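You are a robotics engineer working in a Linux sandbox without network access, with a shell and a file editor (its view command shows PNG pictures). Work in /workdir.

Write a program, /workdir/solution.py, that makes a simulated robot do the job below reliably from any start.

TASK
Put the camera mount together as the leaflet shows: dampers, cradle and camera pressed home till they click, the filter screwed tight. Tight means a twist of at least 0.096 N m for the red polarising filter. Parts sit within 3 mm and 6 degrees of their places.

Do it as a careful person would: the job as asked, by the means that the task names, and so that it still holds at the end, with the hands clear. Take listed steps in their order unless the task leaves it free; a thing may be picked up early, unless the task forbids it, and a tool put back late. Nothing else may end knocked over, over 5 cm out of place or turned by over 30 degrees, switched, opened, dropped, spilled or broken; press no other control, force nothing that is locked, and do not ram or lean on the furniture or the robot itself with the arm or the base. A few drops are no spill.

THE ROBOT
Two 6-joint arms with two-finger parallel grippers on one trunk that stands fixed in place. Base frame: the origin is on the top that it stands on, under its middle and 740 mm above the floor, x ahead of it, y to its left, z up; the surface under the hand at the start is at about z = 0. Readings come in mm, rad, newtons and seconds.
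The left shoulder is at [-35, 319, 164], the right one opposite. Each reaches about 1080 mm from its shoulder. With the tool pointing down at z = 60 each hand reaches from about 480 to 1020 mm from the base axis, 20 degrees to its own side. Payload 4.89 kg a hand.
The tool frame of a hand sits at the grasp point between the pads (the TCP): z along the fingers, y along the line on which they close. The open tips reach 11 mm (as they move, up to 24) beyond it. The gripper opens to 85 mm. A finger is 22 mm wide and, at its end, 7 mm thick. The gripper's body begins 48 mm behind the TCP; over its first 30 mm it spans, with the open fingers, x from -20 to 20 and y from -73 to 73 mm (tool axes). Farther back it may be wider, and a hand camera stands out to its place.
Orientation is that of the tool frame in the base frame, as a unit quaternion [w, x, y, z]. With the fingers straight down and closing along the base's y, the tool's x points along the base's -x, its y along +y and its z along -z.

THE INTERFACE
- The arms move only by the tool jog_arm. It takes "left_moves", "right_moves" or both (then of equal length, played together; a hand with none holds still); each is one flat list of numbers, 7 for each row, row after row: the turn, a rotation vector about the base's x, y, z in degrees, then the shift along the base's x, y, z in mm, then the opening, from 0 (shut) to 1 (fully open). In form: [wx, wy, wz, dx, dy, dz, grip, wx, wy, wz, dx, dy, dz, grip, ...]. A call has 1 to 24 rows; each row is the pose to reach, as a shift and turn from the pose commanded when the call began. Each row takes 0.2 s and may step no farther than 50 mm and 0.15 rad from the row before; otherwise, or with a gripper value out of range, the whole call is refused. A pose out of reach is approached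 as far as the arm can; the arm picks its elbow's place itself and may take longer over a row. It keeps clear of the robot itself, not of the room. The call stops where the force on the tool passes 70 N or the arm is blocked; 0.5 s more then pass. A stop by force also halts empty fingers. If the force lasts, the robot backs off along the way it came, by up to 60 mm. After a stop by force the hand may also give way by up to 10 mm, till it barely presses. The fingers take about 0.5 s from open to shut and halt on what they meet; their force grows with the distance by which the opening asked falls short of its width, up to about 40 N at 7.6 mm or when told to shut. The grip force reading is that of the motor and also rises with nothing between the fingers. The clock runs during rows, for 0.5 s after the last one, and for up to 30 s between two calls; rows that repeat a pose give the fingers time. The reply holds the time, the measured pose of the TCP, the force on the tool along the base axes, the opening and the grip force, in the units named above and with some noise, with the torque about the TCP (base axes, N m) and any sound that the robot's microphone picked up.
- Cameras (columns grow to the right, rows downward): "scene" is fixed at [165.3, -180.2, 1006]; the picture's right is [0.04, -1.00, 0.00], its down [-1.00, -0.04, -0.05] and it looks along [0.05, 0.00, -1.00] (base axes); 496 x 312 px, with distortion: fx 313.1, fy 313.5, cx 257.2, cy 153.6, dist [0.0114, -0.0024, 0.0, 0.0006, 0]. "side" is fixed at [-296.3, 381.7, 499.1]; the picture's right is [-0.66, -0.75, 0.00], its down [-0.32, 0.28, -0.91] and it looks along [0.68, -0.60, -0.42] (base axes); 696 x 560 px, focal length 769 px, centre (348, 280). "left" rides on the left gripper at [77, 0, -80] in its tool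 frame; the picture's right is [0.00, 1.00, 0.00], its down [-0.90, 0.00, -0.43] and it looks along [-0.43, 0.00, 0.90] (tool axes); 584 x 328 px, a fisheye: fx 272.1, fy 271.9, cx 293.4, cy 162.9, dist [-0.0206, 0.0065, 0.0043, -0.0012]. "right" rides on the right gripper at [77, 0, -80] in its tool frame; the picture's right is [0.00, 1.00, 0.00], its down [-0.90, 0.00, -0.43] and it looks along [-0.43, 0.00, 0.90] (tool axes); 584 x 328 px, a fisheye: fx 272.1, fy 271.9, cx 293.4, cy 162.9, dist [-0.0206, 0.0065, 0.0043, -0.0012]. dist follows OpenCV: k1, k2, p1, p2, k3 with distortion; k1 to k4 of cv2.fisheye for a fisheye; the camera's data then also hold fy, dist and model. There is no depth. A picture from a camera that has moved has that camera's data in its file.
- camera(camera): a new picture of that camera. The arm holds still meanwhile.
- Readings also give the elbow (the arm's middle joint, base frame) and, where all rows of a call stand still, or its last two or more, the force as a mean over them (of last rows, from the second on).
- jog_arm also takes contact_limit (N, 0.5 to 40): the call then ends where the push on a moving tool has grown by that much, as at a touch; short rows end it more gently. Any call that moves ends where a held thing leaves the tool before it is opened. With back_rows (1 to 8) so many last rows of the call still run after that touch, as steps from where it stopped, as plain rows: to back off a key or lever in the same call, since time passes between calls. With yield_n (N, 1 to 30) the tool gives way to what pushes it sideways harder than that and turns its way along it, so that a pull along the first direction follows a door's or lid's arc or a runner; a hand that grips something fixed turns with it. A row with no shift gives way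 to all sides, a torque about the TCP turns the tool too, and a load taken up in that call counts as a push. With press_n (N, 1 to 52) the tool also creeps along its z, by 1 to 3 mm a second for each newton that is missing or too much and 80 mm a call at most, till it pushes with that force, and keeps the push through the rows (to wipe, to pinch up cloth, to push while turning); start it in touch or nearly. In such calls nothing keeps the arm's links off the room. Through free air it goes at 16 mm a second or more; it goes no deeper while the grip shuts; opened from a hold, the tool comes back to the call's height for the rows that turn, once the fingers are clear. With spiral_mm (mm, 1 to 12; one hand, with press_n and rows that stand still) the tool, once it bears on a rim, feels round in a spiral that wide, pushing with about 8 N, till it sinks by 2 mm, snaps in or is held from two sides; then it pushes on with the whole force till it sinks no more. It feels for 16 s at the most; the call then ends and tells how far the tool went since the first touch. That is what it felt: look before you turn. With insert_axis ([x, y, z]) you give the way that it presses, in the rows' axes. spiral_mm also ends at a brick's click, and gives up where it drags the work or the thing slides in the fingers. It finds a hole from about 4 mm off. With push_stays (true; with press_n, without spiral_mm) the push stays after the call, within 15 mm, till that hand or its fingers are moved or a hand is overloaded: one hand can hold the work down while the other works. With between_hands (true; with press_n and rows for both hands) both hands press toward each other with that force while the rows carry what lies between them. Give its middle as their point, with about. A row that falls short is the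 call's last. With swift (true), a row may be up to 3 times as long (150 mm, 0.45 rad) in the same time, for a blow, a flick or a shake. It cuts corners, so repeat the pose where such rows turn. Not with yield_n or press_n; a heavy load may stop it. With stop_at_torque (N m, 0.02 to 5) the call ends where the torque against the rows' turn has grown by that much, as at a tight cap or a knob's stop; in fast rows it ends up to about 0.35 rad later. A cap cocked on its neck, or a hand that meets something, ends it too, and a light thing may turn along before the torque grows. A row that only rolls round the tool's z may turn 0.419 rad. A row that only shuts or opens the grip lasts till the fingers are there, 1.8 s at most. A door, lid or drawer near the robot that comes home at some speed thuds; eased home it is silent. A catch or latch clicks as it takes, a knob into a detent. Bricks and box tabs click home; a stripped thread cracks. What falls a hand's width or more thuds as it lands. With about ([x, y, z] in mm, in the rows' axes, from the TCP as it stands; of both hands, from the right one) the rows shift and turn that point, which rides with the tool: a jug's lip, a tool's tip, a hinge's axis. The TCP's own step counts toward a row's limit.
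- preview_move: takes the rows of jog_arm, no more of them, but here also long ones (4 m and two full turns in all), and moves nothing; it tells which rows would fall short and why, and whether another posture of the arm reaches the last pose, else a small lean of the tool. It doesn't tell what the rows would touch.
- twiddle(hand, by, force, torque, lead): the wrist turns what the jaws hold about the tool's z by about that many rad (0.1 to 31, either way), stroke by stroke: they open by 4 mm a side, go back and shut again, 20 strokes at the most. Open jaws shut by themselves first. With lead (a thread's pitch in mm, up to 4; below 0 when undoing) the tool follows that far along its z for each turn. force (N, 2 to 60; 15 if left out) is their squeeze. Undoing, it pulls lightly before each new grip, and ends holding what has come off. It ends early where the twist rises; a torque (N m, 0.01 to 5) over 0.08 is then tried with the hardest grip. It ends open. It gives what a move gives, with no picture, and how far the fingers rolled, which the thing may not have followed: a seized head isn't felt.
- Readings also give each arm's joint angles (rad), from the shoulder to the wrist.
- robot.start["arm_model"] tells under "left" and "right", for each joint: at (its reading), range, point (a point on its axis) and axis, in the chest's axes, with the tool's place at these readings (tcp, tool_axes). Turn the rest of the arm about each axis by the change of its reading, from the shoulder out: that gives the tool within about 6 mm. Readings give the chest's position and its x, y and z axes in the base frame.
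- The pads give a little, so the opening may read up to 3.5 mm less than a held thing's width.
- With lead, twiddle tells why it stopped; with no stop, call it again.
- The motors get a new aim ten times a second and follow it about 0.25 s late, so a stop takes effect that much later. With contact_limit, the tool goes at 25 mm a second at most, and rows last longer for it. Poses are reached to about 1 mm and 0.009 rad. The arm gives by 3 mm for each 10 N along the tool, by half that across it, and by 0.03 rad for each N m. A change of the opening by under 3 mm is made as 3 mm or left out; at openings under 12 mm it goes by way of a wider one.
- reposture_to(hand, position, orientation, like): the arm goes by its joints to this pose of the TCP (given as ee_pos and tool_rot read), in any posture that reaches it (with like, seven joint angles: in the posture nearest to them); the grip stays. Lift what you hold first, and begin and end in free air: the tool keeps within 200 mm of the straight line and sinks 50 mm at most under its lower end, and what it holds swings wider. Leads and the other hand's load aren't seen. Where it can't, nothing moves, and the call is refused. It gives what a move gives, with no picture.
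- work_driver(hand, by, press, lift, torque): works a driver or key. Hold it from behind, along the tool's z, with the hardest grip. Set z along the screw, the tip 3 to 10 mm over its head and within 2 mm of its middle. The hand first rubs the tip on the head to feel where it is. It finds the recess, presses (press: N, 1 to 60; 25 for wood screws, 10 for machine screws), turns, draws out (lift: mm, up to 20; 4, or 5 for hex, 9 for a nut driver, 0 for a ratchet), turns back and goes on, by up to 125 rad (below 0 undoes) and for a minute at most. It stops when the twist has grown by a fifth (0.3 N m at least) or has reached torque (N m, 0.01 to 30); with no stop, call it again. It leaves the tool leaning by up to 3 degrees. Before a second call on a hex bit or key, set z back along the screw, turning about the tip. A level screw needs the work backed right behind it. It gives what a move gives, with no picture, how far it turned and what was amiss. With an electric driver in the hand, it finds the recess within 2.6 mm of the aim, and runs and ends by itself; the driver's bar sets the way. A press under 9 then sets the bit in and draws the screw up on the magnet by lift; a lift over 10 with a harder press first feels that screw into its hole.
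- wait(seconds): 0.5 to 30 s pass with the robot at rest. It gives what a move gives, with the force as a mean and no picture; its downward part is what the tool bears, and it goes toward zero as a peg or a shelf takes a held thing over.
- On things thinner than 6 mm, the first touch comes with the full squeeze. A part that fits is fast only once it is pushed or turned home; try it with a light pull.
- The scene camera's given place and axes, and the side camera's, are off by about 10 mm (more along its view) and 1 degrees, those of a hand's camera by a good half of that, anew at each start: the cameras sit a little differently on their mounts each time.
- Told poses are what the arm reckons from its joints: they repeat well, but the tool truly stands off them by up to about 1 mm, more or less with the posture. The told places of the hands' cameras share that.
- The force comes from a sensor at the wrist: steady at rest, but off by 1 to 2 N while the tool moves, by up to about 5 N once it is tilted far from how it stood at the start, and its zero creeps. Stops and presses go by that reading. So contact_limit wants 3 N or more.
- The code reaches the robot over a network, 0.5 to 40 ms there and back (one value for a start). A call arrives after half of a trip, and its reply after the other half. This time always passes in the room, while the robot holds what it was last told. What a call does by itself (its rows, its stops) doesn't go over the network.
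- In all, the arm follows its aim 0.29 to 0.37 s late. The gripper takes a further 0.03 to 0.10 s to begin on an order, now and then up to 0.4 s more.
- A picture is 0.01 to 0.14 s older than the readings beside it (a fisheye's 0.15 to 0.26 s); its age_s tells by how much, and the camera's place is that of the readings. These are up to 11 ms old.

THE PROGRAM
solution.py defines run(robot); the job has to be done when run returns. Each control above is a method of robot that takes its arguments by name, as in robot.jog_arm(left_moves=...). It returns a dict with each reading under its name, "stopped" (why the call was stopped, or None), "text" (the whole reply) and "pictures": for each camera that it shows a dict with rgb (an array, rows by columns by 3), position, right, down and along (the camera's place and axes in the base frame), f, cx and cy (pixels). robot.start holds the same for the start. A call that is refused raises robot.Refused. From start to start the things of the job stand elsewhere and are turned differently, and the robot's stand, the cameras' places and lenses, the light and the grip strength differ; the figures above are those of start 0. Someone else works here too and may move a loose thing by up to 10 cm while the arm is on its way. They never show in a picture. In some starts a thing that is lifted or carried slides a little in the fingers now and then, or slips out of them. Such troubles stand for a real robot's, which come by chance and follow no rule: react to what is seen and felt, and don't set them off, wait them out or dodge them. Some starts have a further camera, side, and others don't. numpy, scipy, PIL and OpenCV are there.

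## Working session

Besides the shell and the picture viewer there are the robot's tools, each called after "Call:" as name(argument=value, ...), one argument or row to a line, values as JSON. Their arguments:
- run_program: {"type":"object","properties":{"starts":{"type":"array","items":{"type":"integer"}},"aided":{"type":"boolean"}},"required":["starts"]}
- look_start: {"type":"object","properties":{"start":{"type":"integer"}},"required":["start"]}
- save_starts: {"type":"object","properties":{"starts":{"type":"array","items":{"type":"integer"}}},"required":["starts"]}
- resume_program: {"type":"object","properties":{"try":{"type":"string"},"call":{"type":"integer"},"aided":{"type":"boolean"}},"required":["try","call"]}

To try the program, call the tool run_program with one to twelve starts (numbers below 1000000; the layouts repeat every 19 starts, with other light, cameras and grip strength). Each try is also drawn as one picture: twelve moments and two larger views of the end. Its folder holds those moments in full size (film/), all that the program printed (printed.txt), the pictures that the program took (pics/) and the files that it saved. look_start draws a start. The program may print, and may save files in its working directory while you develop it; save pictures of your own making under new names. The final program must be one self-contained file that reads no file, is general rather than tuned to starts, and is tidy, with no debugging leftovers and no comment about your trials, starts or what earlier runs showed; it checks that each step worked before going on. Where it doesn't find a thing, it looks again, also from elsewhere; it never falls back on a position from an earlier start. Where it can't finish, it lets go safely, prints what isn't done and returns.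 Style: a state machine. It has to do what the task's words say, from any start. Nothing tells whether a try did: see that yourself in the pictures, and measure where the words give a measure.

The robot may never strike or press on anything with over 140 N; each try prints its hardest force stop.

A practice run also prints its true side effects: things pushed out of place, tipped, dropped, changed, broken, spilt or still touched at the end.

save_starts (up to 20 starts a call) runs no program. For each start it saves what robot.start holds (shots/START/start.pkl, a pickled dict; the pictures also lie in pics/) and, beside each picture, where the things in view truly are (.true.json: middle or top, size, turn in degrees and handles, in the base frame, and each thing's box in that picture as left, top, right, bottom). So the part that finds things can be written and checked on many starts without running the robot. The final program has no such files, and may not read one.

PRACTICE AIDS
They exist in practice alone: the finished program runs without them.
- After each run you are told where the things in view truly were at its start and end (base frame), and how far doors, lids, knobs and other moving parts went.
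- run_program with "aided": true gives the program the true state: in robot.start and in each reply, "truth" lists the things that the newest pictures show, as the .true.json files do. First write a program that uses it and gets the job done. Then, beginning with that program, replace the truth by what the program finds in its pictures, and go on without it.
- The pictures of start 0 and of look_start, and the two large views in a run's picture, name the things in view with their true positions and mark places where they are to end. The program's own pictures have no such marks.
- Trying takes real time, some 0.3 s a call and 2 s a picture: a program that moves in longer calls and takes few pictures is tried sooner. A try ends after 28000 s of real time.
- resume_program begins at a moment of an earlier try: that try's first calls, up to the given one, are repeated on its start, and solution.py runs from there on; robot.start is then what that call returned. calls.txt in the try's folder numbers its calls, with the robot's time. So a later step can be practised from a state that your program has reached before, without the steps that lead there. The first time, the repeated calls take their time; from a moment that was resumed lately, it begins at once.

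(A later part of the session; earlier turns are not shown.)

```bash
cd /workdir; sed -n 560,1060p solution.py
```

```text
        blob, around = (cv2.GaussianBlur(image, (0, 0), size * radius / CELL) for size in (1, 2.5))
        for at in peaks((blob - around) * self.on_table, .01, 14):
            yield [Pose([*plane[at][:2], 0], turn('z', yaw)) @ rest for rest in rests for yaw in range(0, 360, 30)]

    def leaning_guesses(self):
        """For each likely place, at any height, poses of the part at all sorts of slants."""
        matches = sorted((m for height in range(8, 90, 10) for m in self.places(height)), key=lambda m: -m[0])
        yaws = (0, 180) if len(self.clue.headings) > 1 else range(0, 360, 30)
        spins = [0] if KINDS[self.part.kind].alike is ROUND else (0, 90)
        for _, place in distinct(matches, lambda match: match[1].p, 15)[:4]:
            yield [place.turned(yaw + spin) @ Pose([0, 0, 0], turn('y', slant)) @ Pose(-self.height * UP).turned(-spin)
                   for yaw, spin, slant in itertools.product(yaws, spins, (12, 40, 65, 90))]

    def plain(self, view, pose):
        if self.clue.plain is None:
            return True
        marked = view.sample(view.mask['red'] | view.mask['orange'] | view.mask['dark'], pose(self.clue.plain)[None])
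        return np.nan_to_num(marked).mean() < .35

    def finds(self, fallen=False):
        """The parts that the views show, the clearest first.  A fallen one may lie anyhow."""
        outlines, finds = self.part.outlines(), []
        guesses = [(starts, ON_TABLE, (5, 3), 1) for starts in self.level_guesses()]
        if fallen:
            guesses += [(starts, ANYHOW, (5, 3), .9) for starts in self.leaning_guesses()]
        if fallen and self.part.kind in TOPPLED:
            guesses += [(starts, ON_TABLE, (12, 7, 3), .9) for starts in self.toppled_guesses()]
        for starts, slack, reaches, trust in guesses:
            place = starts[0].p
            views = sorted(self.views, key=lambda v: norm(v.pose.p - place) + 1e3 * (not v.shows(place)))[:3 + fallen]
            rough = sorted((fit(views, outlines, start, slack, reaches=reaches) for start in starts),
                           key=lambda f: -f.evidence)
            slack = ANYHOW if rough[0].pose.slant > UPSIDE_DOWN else slack
            best = max((fit(views, outlines, f.pose, slack) for f in rough[:3]), key=lambda f: f.evidence)
            if best.score * trust > self.clue.score and best.shown > .4 and self.plain(views[0], best.pose):
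                flipped = self.part.kind == 'filter' and hollow(views, best.pose)
                finds.append((best.score * trust, Part(self.part.kind, best.pose @ FLIPPED if flipped else best.pose)))
        finds = [find for _, find in sorted(finds, key=lambda f: -f[0]) if find.surface()[:, 2].min() > -4]
        return distinct(finds, lambda find: find.middle, 13)


def find_tray(views, leaflet):
    """The extent (x from, x to, y from, y to) of the red scrap tray, or None."""
    image, plane = top_view(views, leaflet, 'red', 15)
    count, patches, stats, _ = cv2.connectedComponentsWithStats(np.uint8(image > .4))
    for k in range(1, count):
        if stats[k, cv2.CC_STAT_AREA] * CELL ** 2 > 4000:
            x, y, _ = plane[patches == k].T
            return x.min(), x.max(), y.min(), y.max()
    return None


# ---------------------------------------------------------------- the arms' geometry, mirrored left and right

SHOULDER = np.array([60., 420., 164.])
UPPER_ARM, FOREARM, WRIST_ASIDE, WRIST_LINK, HAND = 425., 392., 134., 100., 242.
JOINT_LOW = np.array([-2.9, -1.6, .2, -1.1, .3, -2.95])
JOINT_HIGH = np.array([2.9, 1.9, 2.8, 4.7, 2.85, 2.95])
MIRROR = {'left': np.array([1., 1., 1.]), 'right': np.array([1., -1., 1.])}
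CAMERA_AT = np.array([77., 0., -80.])
CAMERA_ALONG = np.array([-.43, 0., .903])


def forward(hand, q):
    """The tool's pose at these joint angles, and balls (x, y, z, radius) that cover the arm."""
    out, aside = np.array([np.cos(q[0]), -np.sin(q[0]), 0]), np.array([-np.sin(q[0]), -np.cos(q[0]), 0])

    def leaning(angle):
        return np.sin(angle) * out + np.cos(angle) * UP

    pitch = q[1] + q[2] - q[3]
    link = leaning(pitch + np.pi / 2)
    elbow = SHOULDER + UPPER_ARM * leaning(q[1])
    knuckle = elbow + FOREARM * leaning(q[1] + q[2])
    wrist = knuckle + WRIST_ASIDE * aside + WRIST_LINK * link
    z = aside * np.cos(q[4]) - leaning(pitch) * np.sin(q[4])
    x = np.cross(z, link) * np.sin(q[5]) - link * np.cos(q[5])
    chain = [(SHOULDER + WRIST_ASIDE * aside, elbow + WRIST_ASIDE * aside, 6, 62), (elbow, knuckle, 8, 50),
             (knuckle - 20 * aside, knuckle + WRIST_ASIDE * aside, 4, 48),
             (wrist - 125 * link, wrist + 10 * link, 4, 48)]
    balls = np.vstack([np.c_[np.linspace(a, b, n) * MIRROR[hand], np.full(n, radius)] for a, b, n, radius in chain])
    p, x, z = (v * MIRROR[hand] for v in (wrist + HAND * z, x, z))
    return Pose(p, np.c_[x, np.cross(z, x), z]), balls


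def inverse(hand, pose, any_roll=False):
    """The joint angles for a tool pose, elbow up; None where it is out of reach."""
    p, x, z = (v * MIRROR[hand] for v in (pose.p, pose.R[:, 0], pose.R[:, 2]))
    wrist = p - HAND * z - SHOULDER
    if norm(wrist[:2]) < WRIST_ASIDE + 100:
        return None
    radius = np.sqrt(norm(wrist[:2]) ** 2 - WRIST_ASIDE ** 2)
    swing = -np.arctan2(wrist[1], wrist[0]) - np.arctan2(WRIST_ASIDE, radius)
    out, aside = np.array([np.cos(swing), -np.sin(swing), 0]), np.array([-np.sin(swing), -np.cos(swing), 0])
    link = np.cross(aside, z) / norm(np.cross(aside, z))
    far, high = radius - WRIST_LINK * link @ out, wrist[2] - WRIST_LINK * link[2]
    cosine = (far ** 2 + high ** 2 - UPPER_ARM ** 2 - FOREARM ** 2) / (2 * UPPER_ARM * FOREARM)
    if abs(cosine) > 1:
        return None
    bend = np.arccos(cosine)
    lift = np.arctan2(far, high) - np.arctan2(FOREARM * np.sin(bend), UPPER_ARM + FOREARM * cosine)
    roll = np.arctan2(x @ np.cross(z, link), -x @ link)
    q = np.array([swing, lift, bend, lift + bend - np.arctan2(-link[2], link @ out), np.arccos(z @ aside), roll])
    return q if np.all(((JOINT_LOW <= q) & (q <= JOINT_HIGH))[:5 if any_roll else 6]) else None


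def finger_reach(gap):
    """How far the fingertips stand beyond the TCP at that opening."""
    return np.sqrt(57.15 ** 2 - (gap / 2 - 6) ** 2) - 33.6


def hand_balls(gap):
    """Balls that cover the hand, in the tool's frame; the first four are the fingertips' corners."""
    tip, half = finger_reach(gap), gap / 2
    paired = [(-6, half + 3.5, tip - 5, 5), (6, half + 3.5, tip - 5, 5), (-5, half + 7, tip - 18, 8),
              (5, half + 7, tip - 18, 8), (0, half + 10, tip - 36, 15), (0, 33 + .3 * gap, -45, 17),
              (0, 35 + .22 * gap, -68, 20), (0, 18, -75, 24)]
    single = [(0, 0, -115, 40), (0, 0, -150, 42), (0, 0, -195, 45), (0, 0, -250, 50),
              (79, 0, -88, 24), (50, 0, -110, 22)]
    return np.array([(x, side * y, z, r) for x, y, z, r in paired for side in (-1, 1)] + single)


def pinch(point, side, tilt, gap, beyond, across=0.):
    """The tool pose in which the fingertips reach beyond the point by that much."""
    axes = hand_axes(side, tilt)
    return Pose(np.array(point) - axes @ [across, 0, finger_reach(gap) - beyond], axes)


def aimed(target, side, tilt, distance):
    """The tool pose in which the hand camera looks at the target from that distance."""
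    axes = hand_axes(side, tilt)
    return Pose(target - axes @ (CAMERA_AT + distance * CAMERA_ALONG), axes)


# ---------------------------------------------------------------- what is in the way

# A block with half that size about its frame, grown sideways by the corner radius and all round by the margin.
Obstacle = namedtuple('Obstacle', 'frame half corner margin')


def box(x0, x1, y0, y1, top, margin):
    return Obstacle(Pose([(x0 + x1) / 2, (y0 + y1) / 2, 0]), ((x1 - x0) / 2, (y1 - y0) / 2, top), 0, margin)


# The robot's middle foot with the post that leans back from it, and the shelf to its right.
ROBOT_STAND = [box(0, 0, 0, 0, 25, 62), box(-80, 80, -25, 25, 115, 10),
               Obstacle(Pose([0, 0, 100], turn('y', -13)), (0, 0, 2000), 0, 35), box(-900, 170, -1200, -570, 2000, 15)]


class Room:
    """The table, the leaflet and a list of obstacles."""

    def __init__(self, leaflet, obstacles, parts=()):
        self.leaflet = leaflet
        obstacles = list(obstacles)
        for member in (m for part in parts for m in part.members()):
            for length, width, corner, height, x, y in SOLIDS[member.kind]:
                half = length / 2 - corner, width / 2 - corner, height / 2
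                obstacles.append(Obstacle(member.pose @ Pose([x, y, height / 2]), half, corner, 3))
        frames, self.halves, self.corners, self.margins = (np.array(column) for column in zip(*obstacles))
        self.origins, self.axes = np.array([f.p for f in frames]), np.array([f.R for f in frames])

    def clearance(self, balls):
        """By how much the balls keep clear of everything but the table."""
        local = (balls[None, :, :3] - self.origins[:, None]) @ self.axes
        x, y, z = np.maximum(abs(local) - self.halves[:, None], 0).T
        distance = (np.hypot(np.maximum(np.hypot(x, y) - self.corners, 0), z) - self.margins).min(1)
        if self.leaflet:
            distance = np.minimum(distance, self.leaflet.distance(balls[:, :3]) - 8)
        return (distance - balls[:, 3]).min()


# ---------------------------------------------------------------- moving an arm

class Trouble(Exception):
    """A step did not go as it should."""


class Arm:
    def __init__(self, robot, hand):
        self.robot, self.hand, self.reading = robot, hand, robot.start
        self.opening = 85.
        self.camera_error = None
        self.load = None      # the part in the fingers, with its pose in the tool's frame

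    def read(self, name):
        return self.reading[f'{self.hand}_{name}']

    @property
    def pose(self):
        return Pose(self.read('ee_pos'), Rotation.from_quat(np.roll(self.read('tool_rot'), -1)).as_matrix())

    @property
    def gap(self):
        return self.read('finger_gap')

    @property
    def joints(self):
        return np.array(self.read('joint angles'))[[0, 1, 3, 4, 5, 6]]

    @property
    def side(self):
        return self.pose.yaw

    def look(self):
        picture = self.robot.camera(camera=self.hand)['pictures'][self.hand]
        error = np.zeros(6) if self.camera_error is None else self.camera_error
        return View(picture, self.pose, self.gap, error)

    # -- planning

    def balls(self, q, gap, load=None):
        tool, arm = forward(self.hand, q)
        hand = hand_balls(gap)
        balls = [arm, np.c_[tool(hand[:, :3]), hand[:, 3]]]
        if load:
            points = tool(load.points())
            balls += [np.c_[points - sag * UP, np.full(len(points), 4.)] for sag in (0, SAG)]
        return np.vstack(balls)

    def clearance(self, room, q, gap, load=None):
        """How clear of the room the arm is at these joint angles; negative where it is not."""
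        if q is None:
            return -np.inf
        balls = self.balls(q, gap, load)
        return room.clearance(balls) if (balls[:, 2] - balls[:, 3]).min() > -4.5 else -np.inf

    def clearance_at(self, room, poses, gap, load=None, any_roll=False):
        least = np.inf
        for pose in poses:
            least = min(least, self.clearance(room, inverse(self.hand, pose, any_roll), gap, load))
            if least < 0:
                break
        return least

    def raised(self, pose, height):
        """Joint angles for the pose lifted to that height, drawn in toward the shoulder if need be."""
        inward = heading(bearing(SHOULDER * MIRROR[self.hand] - pose.p))
        rise = max(0, height - pose.p[2])
        options = (inverse(self.hand, pose + rise * (UP + share * inward)) for share in (0, .3, .6, 1))
        return next((q for q in options if q is not None), None)

    def route(self, room, goal):
        """Joint angles to pass through, as low as may be, on a clear way to the goal; None if there is none."""
        start, end = self.joints, inverse(self.hand, goal)
        if self.clearance(room, end, self.gap, self.load) < 0:
            return None
        least = min(0, max(self.clearance(room, start, self.gap, self.load), -8) - .5)
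        ready, heights = inverse(self.hand, READY[self.hand]), sorted((self.pose.p[2], goal.p[2]), reverse=True)
        for base, by_way, rise in itertools.product(heights, ([], [ready]), (0, 20, 45, 80, 130, 200)):
            stops = [start, self.raised(self.pose, base + rise), *by_way, self.raised(goal, base + rise), end]
            stops = [q for q in stops if q is not None]
            if all(self.clearance(room, q, self.gap, self.load) >= least for q in between(stops, .02)):
                return stops[1:]
        return None

    def moves(self, poses):
        """The rows, as a keyword argument, that take the tool through these poses."""
        now, spin, rows = self.pose, np.zeros(3), []
        for pose in poses:
            short = Rotation.from_matrix(pose.R @ now.R.T).as_rotvec(degrees=True)
            long = short * (1 - 360 / max(norm(short), 1e-6))
            spin = short if norm(short - spin) <= norm(long - spin) else long
            rows += [*spin, *(pose.p - now.p), self.opening / 85]
        return {f'{self.hand}_moves': [float(x) for x in rows]}

    def accepts(self, stops, then):
        """Asks the robot whether it can go through these joint angles and on through these poses."""
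        path = list(between([self.joints, *stops], .02))
        poses = [forward(self.hand, path[k])[0] for k in np.linspace(0, len(path) - 1, 20).astype(int)]
        return 'fall short' not in self.robot.preview_move(**self.moves(poses + then))['text']

    # -- moving

    def play(self, poses, **options):
        """One call that takes the tool through these poses."""
        gap = self.gap
        self.reading = self.robot.jog_arm(**self.moves(poses), **options)
        if self.load and self.gap < max(gap / 2, 4):
            kind, self.load = self.load.kind, None
            raise Trouble(f'the {kind} slipped out of the fingers')
        if self.reading['stopped'] and not options:
            raise Trouble(self.reading['stopped'])
        return bool(self.reading['stopped'])

    def follow(self, stops):
        """Goes through these joint angles."""
        poses = [forward(self.hand, q)[0] for q in between([self.joints, *stops], .004)]
        longest, rows = (20 if self.load else 40), [self.pose]
        for pose in poses:
            if norm(pose.p - rows[-1].p) > longest or angle_between(pose, rows[-1]) > .12 or pose is poses[-1]:
                rows.append(pose)
        for k in range(1, len(rows), 20):
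            self.play(rows[k:k + 20])

    def line(self, goal, step=15., **options):
        """Goes straight to the goal and rests there.  Tells whether a touch ended the move."""
        start = self.pose
        spin = Rotation.from_matrix(goal.R @ start.R.T).as_rotvec()
        count = int(max(min(norm(goal.p - start.p) / step, 21), norm(spin) / .14)) + 1
        poses = [Pose(start.p + share * (goal.p - start.p), Rotation.from_rotvec(share * spin).as_matrix() @ start.R)
                 for share in np.arange(1, count + 1) / count]
        return self.play((poses + [goal] * 2)[:24], **options)

    def settle(self, goal, tolerance=1.):
        for _ in range(4):
            self.line(goal)
            if norm(self.pose.p - goal.p) < tolerance:
                break
        if norm(self.pose.p - goal.p) > 3 or angle_between(self.pose, goal) > .05:
            raise Trouble('the arm fell short of its aim')

    def travel(self, room, goal, *then):
        """Goes to the goal if there is a clear way and the poses to follow are in reach.  Tells whether it did."""
        stops = self.route(room, goal)
        if stops is None or not self.accepts(stops, list(then)):
            return False
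        self.follow(stops)
        self.settle(goal)
        return True

    def grip(self, opening):
        if opening != self.opening:
            self.opening = opening
            self.play([self.pose] * 4)

    def rise(self, by):
        """Goes up, and toward the shoulder where the reach ends."""
        q = self.raised(self.pose, self.pose.p[2] + by)
        self.line(self.pose + by * UP if q is None else forward(self.hand, q)[0])


def between(stops, step):
    """Joint angles along straight legs through the stops; the light wrist joints count for less."""
    for a, b in zip(stops, stops[1:]):
        yield from np.linspace(a, b, int(norm((b - a) * [1, 1, 1, .5, .5, .2]) / step) + 2)[1:]


def angle_between(a, b):
    return np.arccos(np.clip((np.sum(a.R * b.R) - 1) / 2, -1, 1))


SAG = 20.     # room that is left under a load, in case it slides in the fingers
READY = {'left': Pose([300, -120, 300], hand_axes(180)), 'right': Pose([380, -300, 320], hand_axes(180))}
LEFT_ASIDE = Pose([380, 220, 340], hand_axes(180))
RIGHT_UPRIGHT = np.array([0, 0, .45, 0, np.pi / 2, 0])
RIGHT_PARKED = RIGHT_UPRIGHT + [np.pi / 2, 0, 0, 0, 0, 0]


# ---------------------------------------------------------------- ways to take a part

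# The tool's pose, the width between the fingers and their opening, the tilt with which to set the part
# down, and what the grasp is good for: to mount the part, to stand it up, or only to move it.
Grasp = namedtuple('Grasp', 'pose width opening tilt purpose')


def ways_to_take(part, tight):
    """Groups of grasps, the most useful group first.  Tight ones need less room."""
    kind = KINDS[part.kind]
    play = 10 if tight else kind.opening - kind.widths[0]
    for across in (0, -6, 6) if tight else [0]:
        if part.pose.slant > UPSIDE_DOWN:
            yield from ways_upside_down(part, kind, play, across)
        yield from (ways_lying if part.lying else ways_standing)(part, kind, play, across)


def ways_standing(part, kind, play, across):
    for (crosswise, width), lean in itertools.product(enumerate(kind.widths), (0, 10, 20, 30)):
        point = [0, 0, kind.tips + 11 * np.sin(np.radians(lean))]
        purpose = 'move' if lean or crosswise or across or part.pose.slant > 1 else 'mount'
        yield [Grasp(part.pose @ pinch(point, yaw + 90 * crosswise, tilt, width, 0, across),
                     width, min(85, width + play), tilt, purpose) for yaw in kind.alike for tilt in {lean, -lean}]


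def ways_lying(part, kind, play, across):
    """The hand leans toward the part's top, so that leaning the other way stands the part up."""
    downward = bearing(-part.pose.R[2])
    quarters = 0 if kind.alike is ROUND else round(downward / 90)
    frame = part.pose.turned(downward if kind.alike is ROUND else 90 * quarters)
    width, point = kind.widths[quarters % 2], [0, 0, SOLIDS[part.kind][0][3] / 2]
    slant, height = frame.pitch, frame(point)[2] - part.surface()[:, 2].min()

    def beyond(tilt):
        return min(7, (height - .5 - 12 * abs(np.sin(np.radians(tilt)))) / np.cos(np.radians(tilt)))

    def grasp(way, tilt, then, purpose, roll=0):
        pose = pinch(point, 90 - 90 * way, tilt - way * slant, width, beyond(tilt) - abs(roll) / 3, across - 1)
        return Grasp(frame.turned(roll) @ pose, width, min(85, width + play), then, purpose)

    def end_to_end(way, tilt):
        length = kind.size[2]
        pose = pinch(frame([0, 0, length / 2]), bearing(frame.R[:, 2]) + 90 * way, tilt, length, beyond(tilt), across)
        return Grasp(pose, length, min(85, length + play), tilt, 'move')

    for tilt in (20, 15, 10) if slant <= UPSIDE_DOWN else ():
        yield [grasp(1, tilt, max(tilt - slant, min(-45, tilt - 63)), 'stand')]
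    for lean in (0, 10, 20):
        yield [grasp(way, tilt, tilt, 'move') for way in (1, -1) for tilt in {lean, -lean}]
    if part.kind == 'damper' and play <= 10:
        yield [grasp(way, 0, 0, 'move', roll) for way in (1, -1) for roll in (-13, 13)]
    for lean in (0, 10, 20, 30) if abs(slant - 90) < 12 else ():
        yield [end_to_end(way, tilt) for way in (1, -1) for tilt in {lean, -lean}]


def ways_upside_down(part, kind, play, across):
    """Grasps that turn the part onto its side, from where it can be stood up."""
    point = np.array([0, 0, SOLIDS[part.kind][0][3] / 2])
    frames = [(part.pose.turned(yaw), kind.widths[yaw // 90 % len(kind.widths)])
              for yaw in (ROUND if kind.alike is ROUND else range(0, 360, 90))]
    for tilt in (30, 20, 10):
        yield [Grasp(frame @ pinch(point, 0, tilt - frame.pitch, width, point[2] / 3, across + 4),
                     width, min(85, width + play), max(tilt + 90 - frame.pitch, -62), 'stand')
               for frame, width in frames if abs(frame.R[2, 1]) < .2 and frame.pitch < 185]


# ---------------------------------------------------------------- the job

# Hand poses (TCP, camera side, tilt) from which the table and the leaflet are surveyed.
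SURVEY = [((295, -170, 328), 180, -20), ((333, -92, 322), 110, 0), ((290, -182, 317), 20, -20),
          ((334, -217, 315), 250, -5), ((296, -170, 205), 180, 28), ((375, -157, 175), 140, 0),
          ((300, -330, 220), 110, -5)]
CLOSER_LOOKS = [(x, y) for y in (-120, -280, 30, -430) for x in (280, 420, 140)]
SPOTS = [(x, y) for x in range(170, 411, 20) for y in range(-310, -29, 20) if apart((x, -y), SHOULDER) > 215]
SNUG, TIGHT = .1, .18     # N m
FEWEST_TURNS = 2          # a filter that binds sooner has not run down its thread
MOST_TROUBLES, MOST_ATTEMPTS, MOST_STROKES = 14, 30, 24     # for any one step


class Thread:
    """How far the filter is screwed on, and how it is held for that: its place in the hand, the hand's axes."""

    def __init__(self, centre, axes):
        self.centre, self.axes = centre, axes
        self.push, self.strokes, self.turns, self.snug = KINDS['filter'].push, 0, 0., False


class Job:
    """A state machine: each state is a method that returns the next one."""

    def __init__(self, robot):
        self.robot = robot
        self.left, self.right = Arm(robot, 'left'), Arm(robot, 'right')
        self.arm = self.left
        self.leaflet, self.furniture = None, list(ROBOT_STAND)
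        self.mount, self.loose = Part('plate'), []
        self.felt = []            # obstacles that were felt but not seen
        self.cramped = []         # places at which the hand could not work on the mount
        self.suspects = set()     # kinds of parts that may have fallen
        self.tried = []           # tool poses of the grasps tried for this step; none is tried more than twice
        self.part = self.grasp = self.seat = self.thread = None
        self.troubles = self.attempts = 0
        self.chance = np.random.default_rng(0)

    def run(self):
        state = self.prepare
        while state:
            try:
                state = state()
            except Exception as trouble:     # whatever it is, the hands must end up empty and clear
                print('Trouble:', trouble)
                self.troubles += 1
                state = self.recover if self.troubles < MOST_TROUBLES else self.give_up

    # -- what is known

    @property
    def steps_left(self):
        return STEPS[len(self.mount.riders):]

    def parts(self, without=None):
        return [part for part in [self.mount, *self.loose] if part.pose and part is not without]

    def fixtures(self, arm):
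        """The furniture and the other arm."""
        idle = self.right if arm is self.left else self.left
        q = RIGHT_PARKED if idle is self.right else inverse('left', LEFT_ASIDE)
        x, y, z = SHOULDER * MIRROR[idle.hand]
        balls = [Obstacle(Pose(ball[:3]), (0, 0, 0), 0, ball[3] + 20) for ball in idle.balls(q, 85)]
        return [*self.furniture, *self.felt, *balls, box(x, x, y, y, z + 10, 90)]

    def room(self, without=None, arm=None):
        """What an arm has to keep clear of."""
        return Room(self.leaflet, self.fixtures(arm or self.arm), self.parts(without))

    def missing(self):
        """How many loose parts of each kind are still to be found."""
        return Counter(kind for kind, _ in self.steps_left) - Counter(part.kind for part in self.loose)

    def on_mount(self):
        """The loose parts that lie on the mount or right beside it."""
        return [part for part in self.loose
                if np.all(abs(self.mount.pose.inverse()(part.surface())[:, :2]) < (66, 43), axis=1).any()]

    def find_mount(self, views, fallen=False):
        return next((find.pose for find in Search(views, self.leaflet, self.mount).finds(fallen)), None)

    def find_loose(self, views, kind, fallen=False, again=None):
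        """The parts of that kind in the views besides the known ones; one of those may be sought again."""
        known = [member for part in self.parts(again) for member in part.members() if member.kind == kind]
        finds = Search([view.without(known) for view in views], self.leaflet, Part(kind), self.mount.pose).finds(fallen)
        robot = Room(None, ROBOT_STAND + [box(x, x, y, y, z, 70) for x, y, z in SHOULDER * list(MIRROR.values())])
```

```bash
cd /workdir; sed -n 1060,1560p solution.py
```

```text
        robot = Room(None, ROBOT_STAND + [box(x, x, y, y, z, 70) for x, y, z in SHOULDER * list(MIRROR.values())])
        return [find for find in finds if all(apart(find.middle, other.middle) > 13 for other in known)
                and robot.clearance(np.r_[find.middle, -10][None]) > 0]

    def find_again(self, views, part, fallen=False):
        """The pose in which the views show that part, not far from where it was; None if they do not."""
        if part is self.mount:
            return self.find_mount(views, fallen)
        finds = self.find_loose(views, part.kind, fallen, part)
        finds.sort(key=lambda find: apart(find.middle, part.middle) // 30)
        return next((find.pose for find in finds if apart(find.middle, part.middle) < 130), None)

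    def take_stock(self, views, fallen=False):
        """Adds the parts that the views show to those that are known."""
        self.mount.pose = self.mount.pose or self.find_mount(views, fallen)
        for kind, count in self.missing().items():
            self.loose += self.find_loose(views, kind, fallen)[:count]

    # -- looking

    def view_of(self, target, side, nearest=165):
        """A picture of the target from a clear viewpoint, as near and as close to that side as may be."""
        room = self.room()
        options = sorted(itertools.product((0, 50, 120, 200), (0, -15, 15, -30, 30), range(-180, 180, 30)),
                         key=lambda o: o[0] / 50 + abs(o[1] + 3) / 15 + abs(o[2]) / 100)
        for farther, tilt, swing in options:
            if self.arm.travel(room, aimed(target, side + swing, tilt, nearest + farther)):
                return self.arm.look()
        return None

    def spot(self, part, view):
        """Like find_again, but quicker where the part is as it was."""
        found = fit([view], part.outlines(), part.pose)
        if found.score > .42 and (part is self.mount or part is not self.part):
            return found.pose
        return self.find_again([view], part)

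    def glance_round(self, view):
        """Notes where the loose parts close by are, in case one has been moved."""
        for part in self.loose:
            if part is not self.part and view.shows(part.middle) and norm(part.middle - view.pose.p) < 300:
                pose = self.spot(part, view)
                if pose and apart(pose.p, part.pose.p) > 10:
                    part.pose = pose

    def locate(self, part, side):
        """Looks at a part from close by, follows it if it has been moved, and notes its pose."""
        misses = 0
        for _ in range(6):
            aim = part.middle
            view = self.view_of(aim, side + 70 * misses, (175 if part is self.mount else 165) + 40 * misses)
            pose = view and self.spot(part, view)
            if pose:
                part.pose = pose
                self.glance_round(view)
                if apart(part.middle, aim) < 20:
                    return view
            misses += pose is None
            if misses == 3:
                break
        raise Trouble(f'the {part.kind} is not to be seen where it was')

    def examine(self, part, side):
        """Finds a part's pose; one that may have fallen is looked at from all sides."""
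        self.part = part
        self.arm.grip(85)
        swings = (-90, 180, 90, 0) if part.kind in self.suspects or part.lying and part.kind != 'damper' else ()
        views = [view for swing in swings if (view := self.view_of(part.middle, side + swing, 185))]
        if views and (pose := self.find_again(views, part, fallen=True)):
            part.pose = pose
        else:
            self.locate(part, side)

    # -- planning

    def above(self, part, grasp):
        """The pose from which the fingers go down round the part."""
        points = np.vstack([p.points() for p in [part, *self.parts()] if apart(p.middle, part.middle) < 120])
        top = points[norm((points - part.middle)[:, :2], axis=1) < 55, 2].max()
        way = UP - grasp.pose.R[:, 1] * grasp.pose.R[2, 1]
        return grasp.pose + (top + 12 - grasp.pose([0, 0, 23])[2]) * way / way[2]

    def grasps(self, arm, part, least=0):
        """The grasps with at least that clearance from the other parts, the most suitable first."""
        room, bare_room = self.room(part, arm), Room(self.leaflet, self.fixtures(arm))

        def merit(grasp):
            if sum(norm(t.p - grasp.pose.p) < 10 and angle_between(t, grasp.pose) < .3 for t in self.tried) > 1:
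                return -np.inf
            sight = np.c_[np.linspace(grasp.pose(CAMERA_AT), part.middle, 12), np.zeros(12)][:9]
            clear = min(arm.clearance_at(room, [grasp.pose], grasp.opening), room.clearance(sight))
            if clear < least or arm.clearance_at(bare_room, [grasp.pose], grasp.opening) < 0:
                return -np.inf
            if arm.clearance_at(room, [self.above(part, grasp)], grasp.opening) < 0:
                return -np.inf
            roll = inverse(arm.hand, grasp.pose)[5]
            return (min(clear, 12) + 3 * min(clear, 0) - abs(roll - arm.joints[5]) - .5 * roll ** 2
                    - 30 * abs(grasp.pose.R[2, 1]) + self.chance.normal(0, self.troubles))

        groups = [[grasp for grasp in group if arm is self.left or grasp.purpose != 'stand']
                  for group in ways_to_take(part, least < 0)]
        for group in groups if least > -5 else [sum(groups, [])]:
            rated = sorted(((merit(grasp), grasp) for grasp in group), key=lambda pair: -pair[0])
            for grasp in [grasp for value, grasp in rated if value > -np.inf][:8]:
                yield grasp if arm is self.left else grasp._replace(purpose='move')

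    def roomy(self, plate):
        """Whether the left hand can work all round a mount that stands there."""
        room = self.room(arm=self.left, without=self.mount)
        poses = [Pose(plate([0, 0, 100]), hand_axes(side)) for side in range(0, 360, 30)]
        poses += [Pose(plate([*pin, z]), hand_axes(plate.yaw + bearing(pin) + 180)) for pin in PINS for z in (70, 130)]
        return (plate.slant < 2 and all(apart(plate.p, place) > 40 for place in self.cramped)
                and self.left.clearance_at(room, poses, 55, any_roll=True) > 3)

    def handy(self, part):
        """Whether the left hand can go on with a part that lies so."""
        if part.kind == 'plate':
            return self.roomy(part.pose)
        grasp = next(self.grasps(self.left, part), None)
        return grasp is not None and grasp.purpose != 'move'

    def places_to_put(self):
        """Tool poses that put the load down at a free spot, the nearest spots first; and how it will then lie."""
        arm, load, room = self.arm, self.arm.load, self.room()
        corners = np.vstack([hand_balls(self.grasp.width)[:4, :3], load.middle])
        here, body = arm.pose(load.middle), np.vstack([load.surface(), load.pose.p])
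        spots = sorted(SPOTS, key=lambda spot: apart(spot, here))
        for space, spot, swing in itertools.product((28, 16), spots, (0, 30, -30, 60, -60, 90, -90, 135, -135, 180)):
            axes = hand_axes(arm.side + swing, self.grasp.tilt)
            lowest = min((body @ axes.T)[:, 2].min(), (corners @ axes.T)[:, 2].min() - 7)
            put = Pose(np.r_[spot - (axes @ load.middle)[:2], -lowest], axes)
            after = Part(load.kind, put @ load.pose)
            if not after.lying:
                after.pose = Pose([*after.pose.p[:2], 0], turn('z', after.pose.yaw))
            points = after.points()
            if room.clearance(np.c_[points, np.full(len(points), space)]) < 0:
                continue
            if arm.clearance_at(room, [put, put + 30 * UP], min(85, self.grasp.width + 20)) > 3 and self.handy(after):
                yield put, after.pose

    def sweep(self, room, tool):
        """How far, up to half a turn, the hand can roll clockwise from that pose."""
        for angle in range(0, 181, 15):
            if self.arm.clearance_at(room, [Pose(tool.p, turn('z', -angle) @ tool.R)], KINDS['filter'].opening) < 0:
                return angle - 15
        return 180

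    def seats(self):
        """The poses on the mount that the load can be brought to, the best first."""
        name, offset = self.steps_left[0]
        kind, room, beside, rated = KINDS[name], self.room(), self.room(without=self.mount), []
        for yaw in kind.alike:
            seat = Pose([*offset, kind.seat], turn('z', yaw))
            tool = self.mount.pose @ seat @ self.arm.load.pose.inverse()
            if self.arm.clearance_at(room, [self.viewpoint(tool) + SAG * UP], self.arm.gap, self.arm.load) < 0:
                continue
            if self.arm.clearance_at(beside, [tool, tool + 40 * UP], kind.opening) < 0:
                continue
            merit = -abs(inverse('left', tool)[5] - self.arm.joints[5])
            if name == 'damper':
                merit += 20 * heading(tool.yaw) @ heading(bearing(self.mount.pose.p - tool.p))
            elif name == 'filter':
                merit += self.sweep(beside, tool)
            rated.append((merit, yaw, seat))
        return [seat for _, _, seat in sorted(rated, reverse=True)]

    def viewpoint(self, seated):
        """The pose from which the load and its seat are both in the picture."""
        kind = KINDS[self.arm.load.kind]
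        return seated + ((kind.lead + 10) * UP - kind.step_back * heading(seated.yaw))

    # -- actions that several states share

    def withdraw(self, goal):
        """Brings the hand to a resting pose, in several hops if it is in a corner.  Tells whether it got there."""
        arm, room = self.arm, self.room()
        for _ in range(6):
            if arm.travel(room, goal):
                return True
            hops = (70 * heading(bearing(goal.p - arm.pose.p) + swing) + 30 * UP for swing in (0, 45, -45, 90, -90))
            if not any(arm.travel(room, arm.pose + hop) for hop in hops):
                break
        return False

    def use(self, arm):
        """Gets the other arm out of the way, and this one ready."""
        if arm is self.arm:
            return
        if not self.withdraw(LEFT_ASIDE if self.arm is self.left else READY['right']):
            raise Trouble(f'the {self.arm.hand} arm finds no way back')
        self.arm = arm
        if arm is self.left:
            self.right.follow([RIGHT_UPRIGHT, RIGHT_PARKED])
        else:
            self.right.follow([RIGHT_UPRIGHT, inverse('right', READY['right'])])
            if arm.camera_error is None:
                self.overview()

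    def overview(self):
        """Pictures of the whole table.  The first ones that an arm takes also calibrate its camera."""
        arm, room, views = self.arm, self.room(), []
        arm.grip(85)
        self.withdraw(READY[arm.hand])
        shift = (60, -80, 0) if arm is self.right else (0, 0, 0)
        swing = 0 if self.leaflet else 25 * self.troubles
        for position, side, tilt in SURVEY:
            if arm.travel(room, Pose(position, hand_axes(side + swing, tilt)) + shift):
                views.append(arm.look())
        if len(views) < 4:
            raise Trouble('too few viewpoints are in reach')
        if arm.camera_error is None:
            error, points = calibrate(views)
            leaflet = self.leaflet or Leaflet(points)
            if len(points) < 60 or not leaflet.found:
                raise Trouble('the pictures show too little to calibrate the camera')
            arm.camera_error = error
            if not self.leaflet:
                self.leaflet = leaflet
                tray = find_tray(views, leaflet)
                self.furniture += [box(*tray, 26, 3)] if tray else []
                self.furniture.append(box(180, 700, (tray[2] if tray else 110) + 125, 700, 130, 10))
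        return views

    def let_go(self, opening, rise):
        self.arm.load = None
        self.arm.grip(opening)
        self.arm.rise(rise)

    def free_hand(self):
        arm = self.arm
        if arm.load:
            arm.rise(max(0, 140 - arm.pose.p[2]))
            self.set_down()
        else:
            self.let_go(max(arm.opening, min(85, arm.gap + 12)), max(30, 130 - arm.pose.p[2]))

    def lower_load(self):
        """Rests the load on whatever is under it."""
        if self.arm.load:
            self.arm.line(Pose([*self.arm.pose.p[:2], 15], self.arm.pose.R), 4, contact_limit=4)
            self.arm.load = None

    def close_on(self, name, width):
        self.arm.grip(0)
        if not -8 < self.arm.gap - width < 2.5:
            raise Trouble(f'the fingers did not close on the {name} as they should')

    def track_mount(self, view, *covers):
        """Refines the mount's pose from a picture in which it should be where it was."""
        outlines = self.mount.outlines(*(self.mount.pose.inverse()(cover) for cover in covers))
        found = fit([view], outlines, self.mount.pose, (3, 3, 0, 0, 0, .05), reaches=(3, 2, 1, 1))
        if found.score < .3:
            raise Trouble('the mount is not where it was')
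        self.mount.pose = found.pose

    def load_sits_well(self, view):
        """Measures how the load sits in the fingers, and tells whether it can be mounted so."""
        arm, before = self.arm, self.arm.load.pose
        found = fit([view], arm.load.outlines(), arm.pose @ before, (.7, 1.5, 4, 0, .03, .01), arm.pose.R)
        now = arm.pose.inverse() @ found.pose
        if found.score > .35:
            arm.load.pose = Pose(now.p, before.R)
        return found.score > .35 and abs(now.p[2] - before.p[2]) < 3 and found.pose.slant < 3

    # -- states

    def prepare(self):
        self.left.line(Pose([*self.left.pose.p[:2], LEFT_ASIDE.p[2]], LEFT_ASIDE.R), 40)
        self.left.line(LEFT_ASIDE, 40)
        self.right.follow([RIGHT_UPRIGHT + [max(self.right.joints[0], -.3), 0, 0, 0, 0, 0], RIGHT_PARKED])
        return self.survey

    def survey(self):
        """Finds all the parts afresh.  The mount may be half hidden under one that fell."""
        self.use(self.left)
        views, before = self.overview(), self.mount.pose
        self.mount.pose, self.loose, self.felt = self.find_mount(views), [], []
        if self.mount.pose is None and before:
            found = fit(views, self.mount.outlines(), before)
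            self.mount.pose = found.pose if found.score > .25 else None
        self.take_stock(views)
        if self.troubles:
            self.suspects |= set(self.missing())
            self.take_stock(views, fallen=True)
        return self.seek

    def seek(self):
        """Goes over the table from nearer by for what is still missing, and looks closely at the mount."""
        self.use(self.left)
        for x, y in CLOSER_LOOKS:
            if self.mount.pose and not self.missing():
                break
            view = self.view_of(np.array([x, y, 0.]), 150 + 50 * self.troubles, 270)
            if view:
                self.take_stock([view])
        if self.mount.pose is None:
            raise Trouble('the plate is nowhere to be seen')
        if 'plate' in self.suspects or not self.on_mount():
            self.examine(self.mount, self.arm.side)
            self.suspects.discard('plate')
        return self.inspect if self.thread else self.choose

    def choose(self):
        """Picks the part to take next: the mount if it stands badly, what lies on it, or the leaflet's next."""
        if not self.steps_left:
            return self.finish
        kind, in_the_way = self.steps_left[0][0], self.on_mount()
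        movable = kind != 'filter' and (self.mount.pose.slant > 2 or not in_the_way)
        wanted = in_the_way or [part for part in self.loose if part.kind == kind]
        if not wanted:
            raise Trouble(f'the {kind} is nowhere to be seen')

        def effort(part):
            grasp = next(self.grasps(self.left, part), None)
            rank = ('mount', 'stand', 'move').index(grasp.purpose) if grasp else 3
            return rank, apart(part.middle, self.mount.middle)

        self.part = self.mount if movable and not self.roomy(self.mount.pose) else min(wanted, key=effort)
        return self.approach

    def approach(self):
        """Brings a hand over the part: the left one if it can, and with as much room as there is."""
        part, watcher = self.part, None
        self.attempts += 1
        if self.attempts > MOST_ATTEMPTS:
            return self.give_up
        for arm, least in ((self.left, 0), (self.left, -2.5), (self.right, 0), (self.left, -10), (self.right, -10)):
            best = next(self.grasps(arm, part, least), None)
            if watcher is None or best and arm is not watcher:
                self.use(watcher := arm)
                self.examine(part, best.pose.yaw if best else arm.side)
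            for self.grasp in itertools.islice(self.grasps(arm, part, least), 30):
                arm.grip(self.grasp.opening)
                if arm.travel(self.room(), self.above(part, self.grasp), self.grasp.pose):
                    return self.take
        raise Trouble(f'neither hand can get at the {part.kind}')

    def take(self):
        arm, part, grasp = self.arm, self.part, self.grasp
        self.tried.append(grasp.pose)
        arm.line(grasp.pose, 4, contact_limit=5)
        view = arm.look()
        found = fit([view], part.outlines(), part.pose)
        if arm.pose.p[2] > grasp.pose.p[2] + 2.5 or found.score < .25 or apart(found.pose.p, part.pose.p) > 5:
            raise Trouble(f'the {part.kind} is not between the fingers')
        self.glance_round(view)
        self.close_on(part.kind, grasp.width)
        held = Pose(arm.pose.p, grasp.pose.R).inverse() @ Pose(found.pose.p, part.pose.R)
        sideways = Part(part.kind, held).surface()[:, 1]
        held.p[1] -= (sideways.min() + sideways.max()) / 2
        arm.load = Part(part.kind, held, part.riders)
        self.loose = [p for p in self.loose if p is not part]
        part.pose = None
        arm.rise(SAG + 10)
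        return self.align if grasp.purpose == 'mount' and part.kind == self.steps_left[0][0] else self.set_down

    def set_down(self):
        arm, part = self.arm, self.part
        for put, pose in itertools.islice(self.places_to_put(), 80):
            if arm.travel(self.room(), put + (SAG + 10) * UP, put + -6 * UP):
                break
        else:
            raise Trouble(f'there is no free spot for the {part.kind}')
        arm.line(put + -6 * UP, 1.5, contact_limit=3.5)
        if arm.pose.p[2] > put.p[2] + 11 and not self.felt:     # a second early touch: the load hangs low
            x, y, _ = pose.p
            self.felt.append(box(x, x, y, y, 0, 45))
            raise Trouble(f'something is in the way under the {part.kind}')
        part.pose = pose
        if part is not self.mount:
            self.loose.append(part)
        self.suspects.discard(part.kind)
        self.let_go(min(85, self.grasp.width + 20), 15 + part.points()[:, 2].max())
        return self.seek

    def align(self):
        """Brings the load over its seat, with both measured in one picture."""
        arm, kind = self.arm, KINDS[self.arm.load.kind]
        for self.seat in self.seats():
            seated = self.mount.pose @ self.seat @ arm.load.pose.inverse()
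            if arm.travel(self.room(), self.viewpoint(seated) + SAG * UP, seated + 20 * UP, seated + -12 * UP):
                break
        else:
            self.cramped.append(self.mount.pose.p)
            raise Trouble(f'there is no clear way to the seat of the {arm.load.kind}')
        if arm.line(self.viewpoint(seated), 4, contact_limit=5) or not self.load_sits_well(view := arm.look()):
            return self.put_back
        self.track_mount(view, arm.pose(arm.load.surface()))
        seated = self.mount.pose @ self.seat @ arm.load.pose.inverse()
        arm.line(seated + (kind.lead + 10) * UP)
        arm.settle(seated + (kind.lead + 3) * UP, .25)
        return self.engage if arm.load.kind == 'filter' else self.press

    def press(self):
        arm, name = self.arm, self.arm.load.kind
        kind = KINDS[name]
        arm.line(arm.pose + -(kind.lead + 5 + .52 * kind.push) * UP, 1, contact_limit=kind.push)
        if not clicked(arm.reading) and name != 'damper':     # a stiff part may bear on a rim: feel for the way in
            arm.play([arm.pose] * 24, press_n=kind.push, spiral_mm=3)
        if not clicked(arm.reading):
            return self.put_back
        self.mount.riders.append(Part(name, self.seat))
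        self.let_go(kind.opening, kind.size[2] - kind.tips + 12)
        return self.inspect

    def put_back(self):
        """Lifts a load that will not go home off the mount, to take it anew from the table."""
        self.arm.rise(SAG + 25)
        return self.set_down

    def inspect(self):
        """Checks that the part mounted last sits in its place, and where the mount now stands."""
        self.arm.grip(85)
        for swing in (0, 90, 90):
            view = self.locate(self.mount, self.arm.side + swing)
            rider = self.mount.members()[-1]
            found = fit([view], rider.outlines(), rider.pose)
            if found.score > .35 and apart(found.pose.p, rider.pose.p) < 3:
                if self.thread:
                    return self.regrip
                self.troubles, self.attempts, self.suspects, self.tried = 0, 0, set(), []
                return self.choose
        self.thread = None
        raise Trouble(f'the {self.mount.riders.pop().kind} is not in its place')

    def engage(self):
        """Sets the filter on the lens."""
        arm, kind = self.arm, KINDS['filter']
        if not arm.line(arm.pose + -(kind.lead + 9) * UP, 1, contact_limit=4):
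            raise Trouble('the filter does not meet the lens')
        self.mount.riders.append(Part('filter', self.seat + UP))
        self.thread, arm.load = Thread(arm.load.pose.p, arm.pose.R), None
        return self.screw

    def screw(self):
        """One stroke on the filter: a quick one until it is snug, then a slow one that tightens it."""
        arm, thread, before = self.arm, self.thread, self.arm.pose
        angle = self.sweep(self.room(without=self.mount), before)
        angle, step, torque = (min(angle, 46), 2, TIGHT) if thread.snug else (angle, 8, SNUG)
        poses = [Pose(before.p, turn('z', -a) @ before.R) for a in np.r_[step:angle:step, angle]]
        stopped = arm.play(poses, press_n=thread.push, stop_at_torque=torque, about=(before.R @ thread.centre).tolist())
        stopped = stopped and 'torque' in arm.reading['stopped']
        thread.strokes += 1
        thread.turns += angle_between(before, arm.pose) / (2 * np.pi)
        if stopped and thread.snug and thread.turns > FEWEST_TURNS:
            self.mount.riders[-1].pose, self.thread = self.seat, None
            self.let_go(KINDS['filter'].opening, 30)
            return self.inspect
        if thread.strokes > MOST_STROKES:
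            return self.give_up
        if thread.snug or stopped:
            thread.push = min(thread.push + 2, 16)
        thread.snug = stopped
        return self.regrip

    def regrip(self):
        """Takes a new hold on the filter."""
        arm, kind, thread = self.arm, KINDS['filter'], self.thread

        def tool():
            return Pose(self.mount.members()[-1].pose.p - thread.axes @ thread.centre, thread.axes)

        arm.grip(kind.opening)
        if norm(arm.pose.p - tool().p) < 10:
            arm.follow([inverse(arm.hand, tool())])
        elif not arm.travel(self.room(), tool() + 30 * UP, tool()):
            raise Trouble('there is no clear way to the filter')
        arm.settle(tool())
        self.track_mount(arm.look())
        arm.settle(tool(), .4)
        self.close_on('filter', kind.widths[0])
        return self.screw

    def recover(self):
        """Gets the hand empty and clear, and starts anew from a survey."""
        self.free_hand()
        if self.part:
            self.suspects.add(self.part.kind)
        return self.survey

    def finish(self):
        self.withdraw(READY['left'])
        print('The camera mount is put together.')

    def give_up(self):
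        for attempt in (self.free_hand, self.lower_load, self.free_hand):
                attempt()
        undone = [f'mounting a {kind}' for kind, _ in self.steps_left] + ['tightening the filter'] * bool(self.thread)
        print('Not done:', ', '.join(undone) or 'the last check')


def clicked(reading):
    return any(line.startswith('heard') and ('snap' in line or 'click' in line) for line in reading['text'].split('\n'))


def run(robot):
    Job(robot).run()
```

```bash
cd /workdir; python3 -c "
from PIL import Image, ImageDraw
import glob
W,H=584,328
im=Image.new('RGB',(W*3,H*4))
for i,s in enumerate(range(1000,1010)):
    f=sorted(glob.glob(f'runs/042_start{s}/pics/*_left.png'), key=lambda p:int(p.split('/')[-1].split('_')[0]))[-1]
    p=Image.open(f).convert('RGB')
    ImageDraw.Draw(p).text((5,5),str(s),fill=(255,255,0))
    im.paste(p,((i%3)*W,(i//3)*H))
im.save('/tmp/ends.png')
"
```

```text
(no output)
```

View /tmp/ends.png

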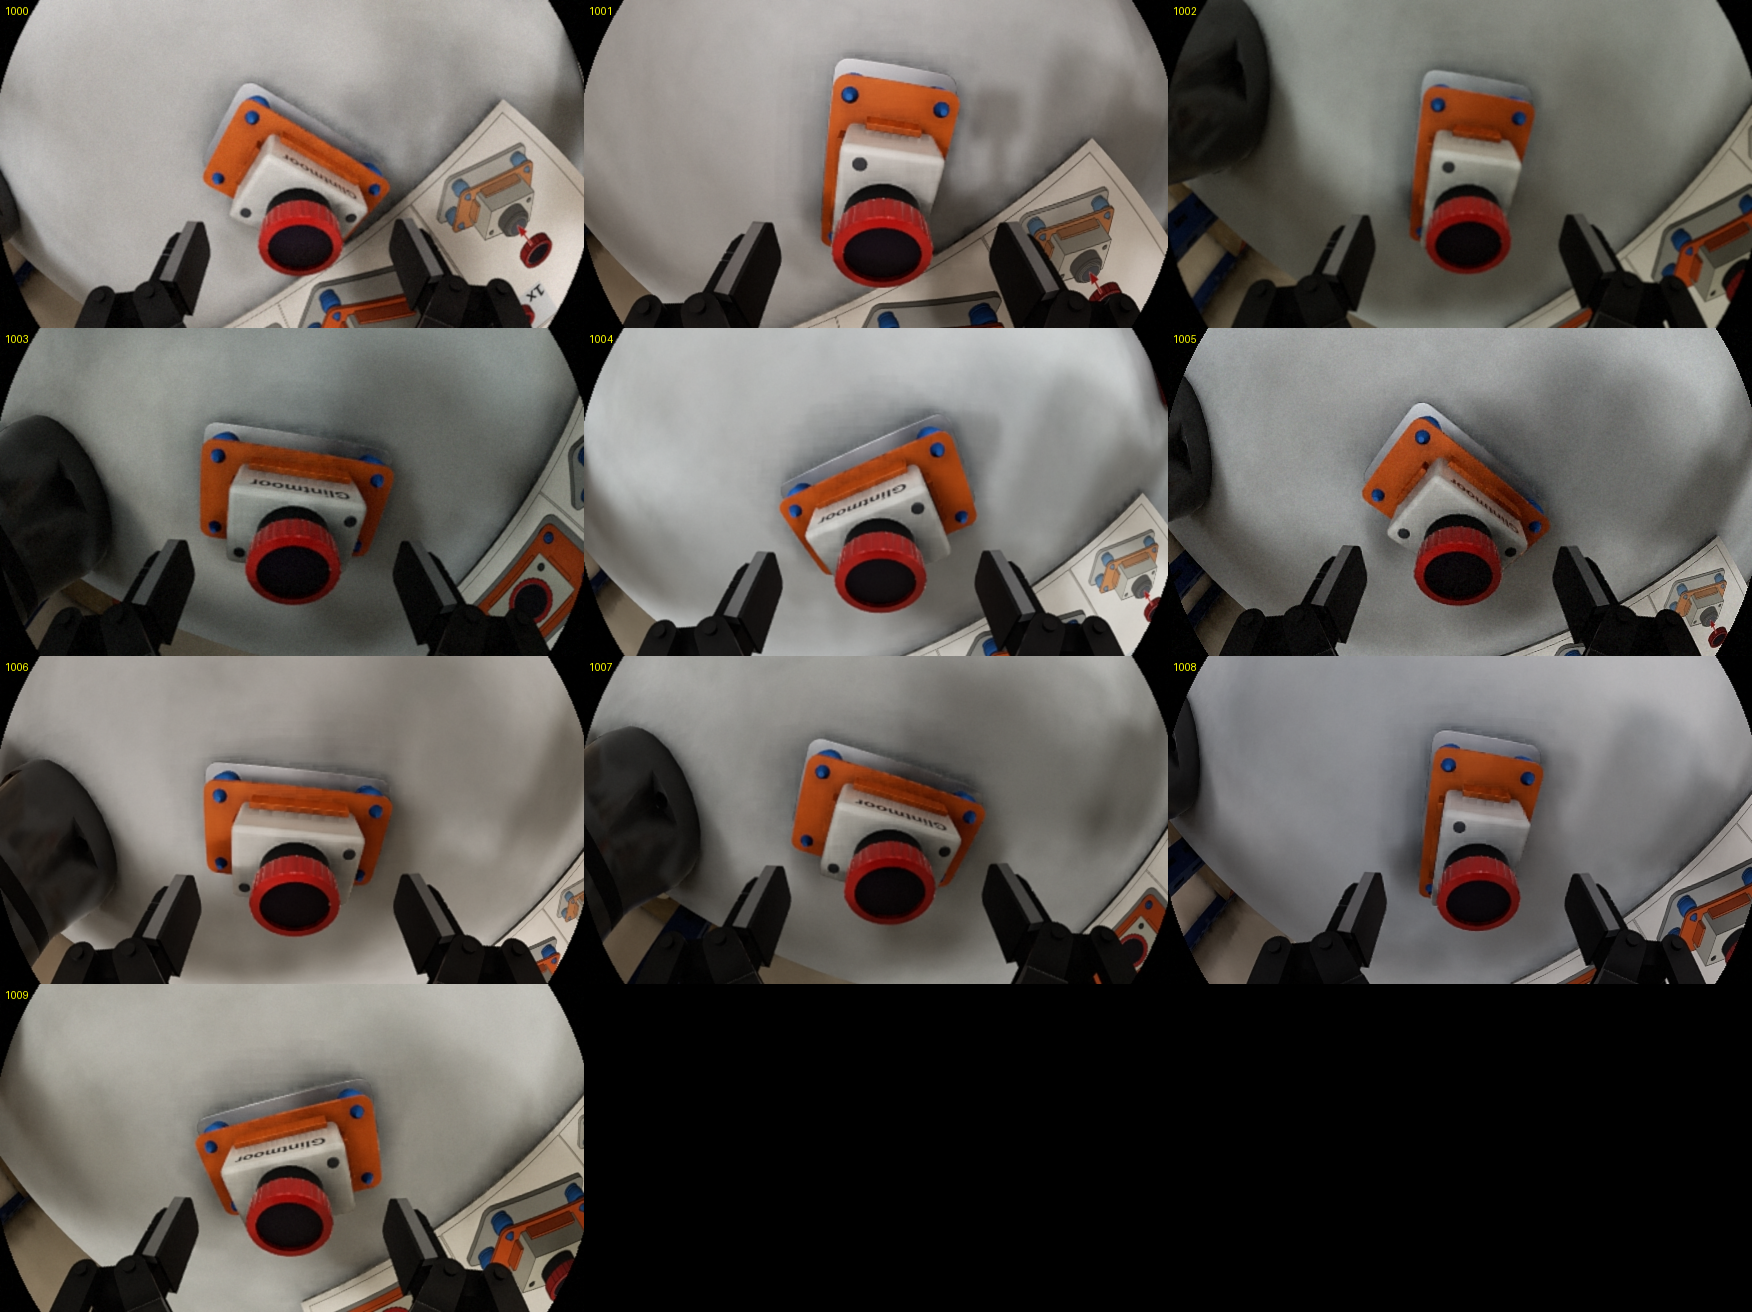

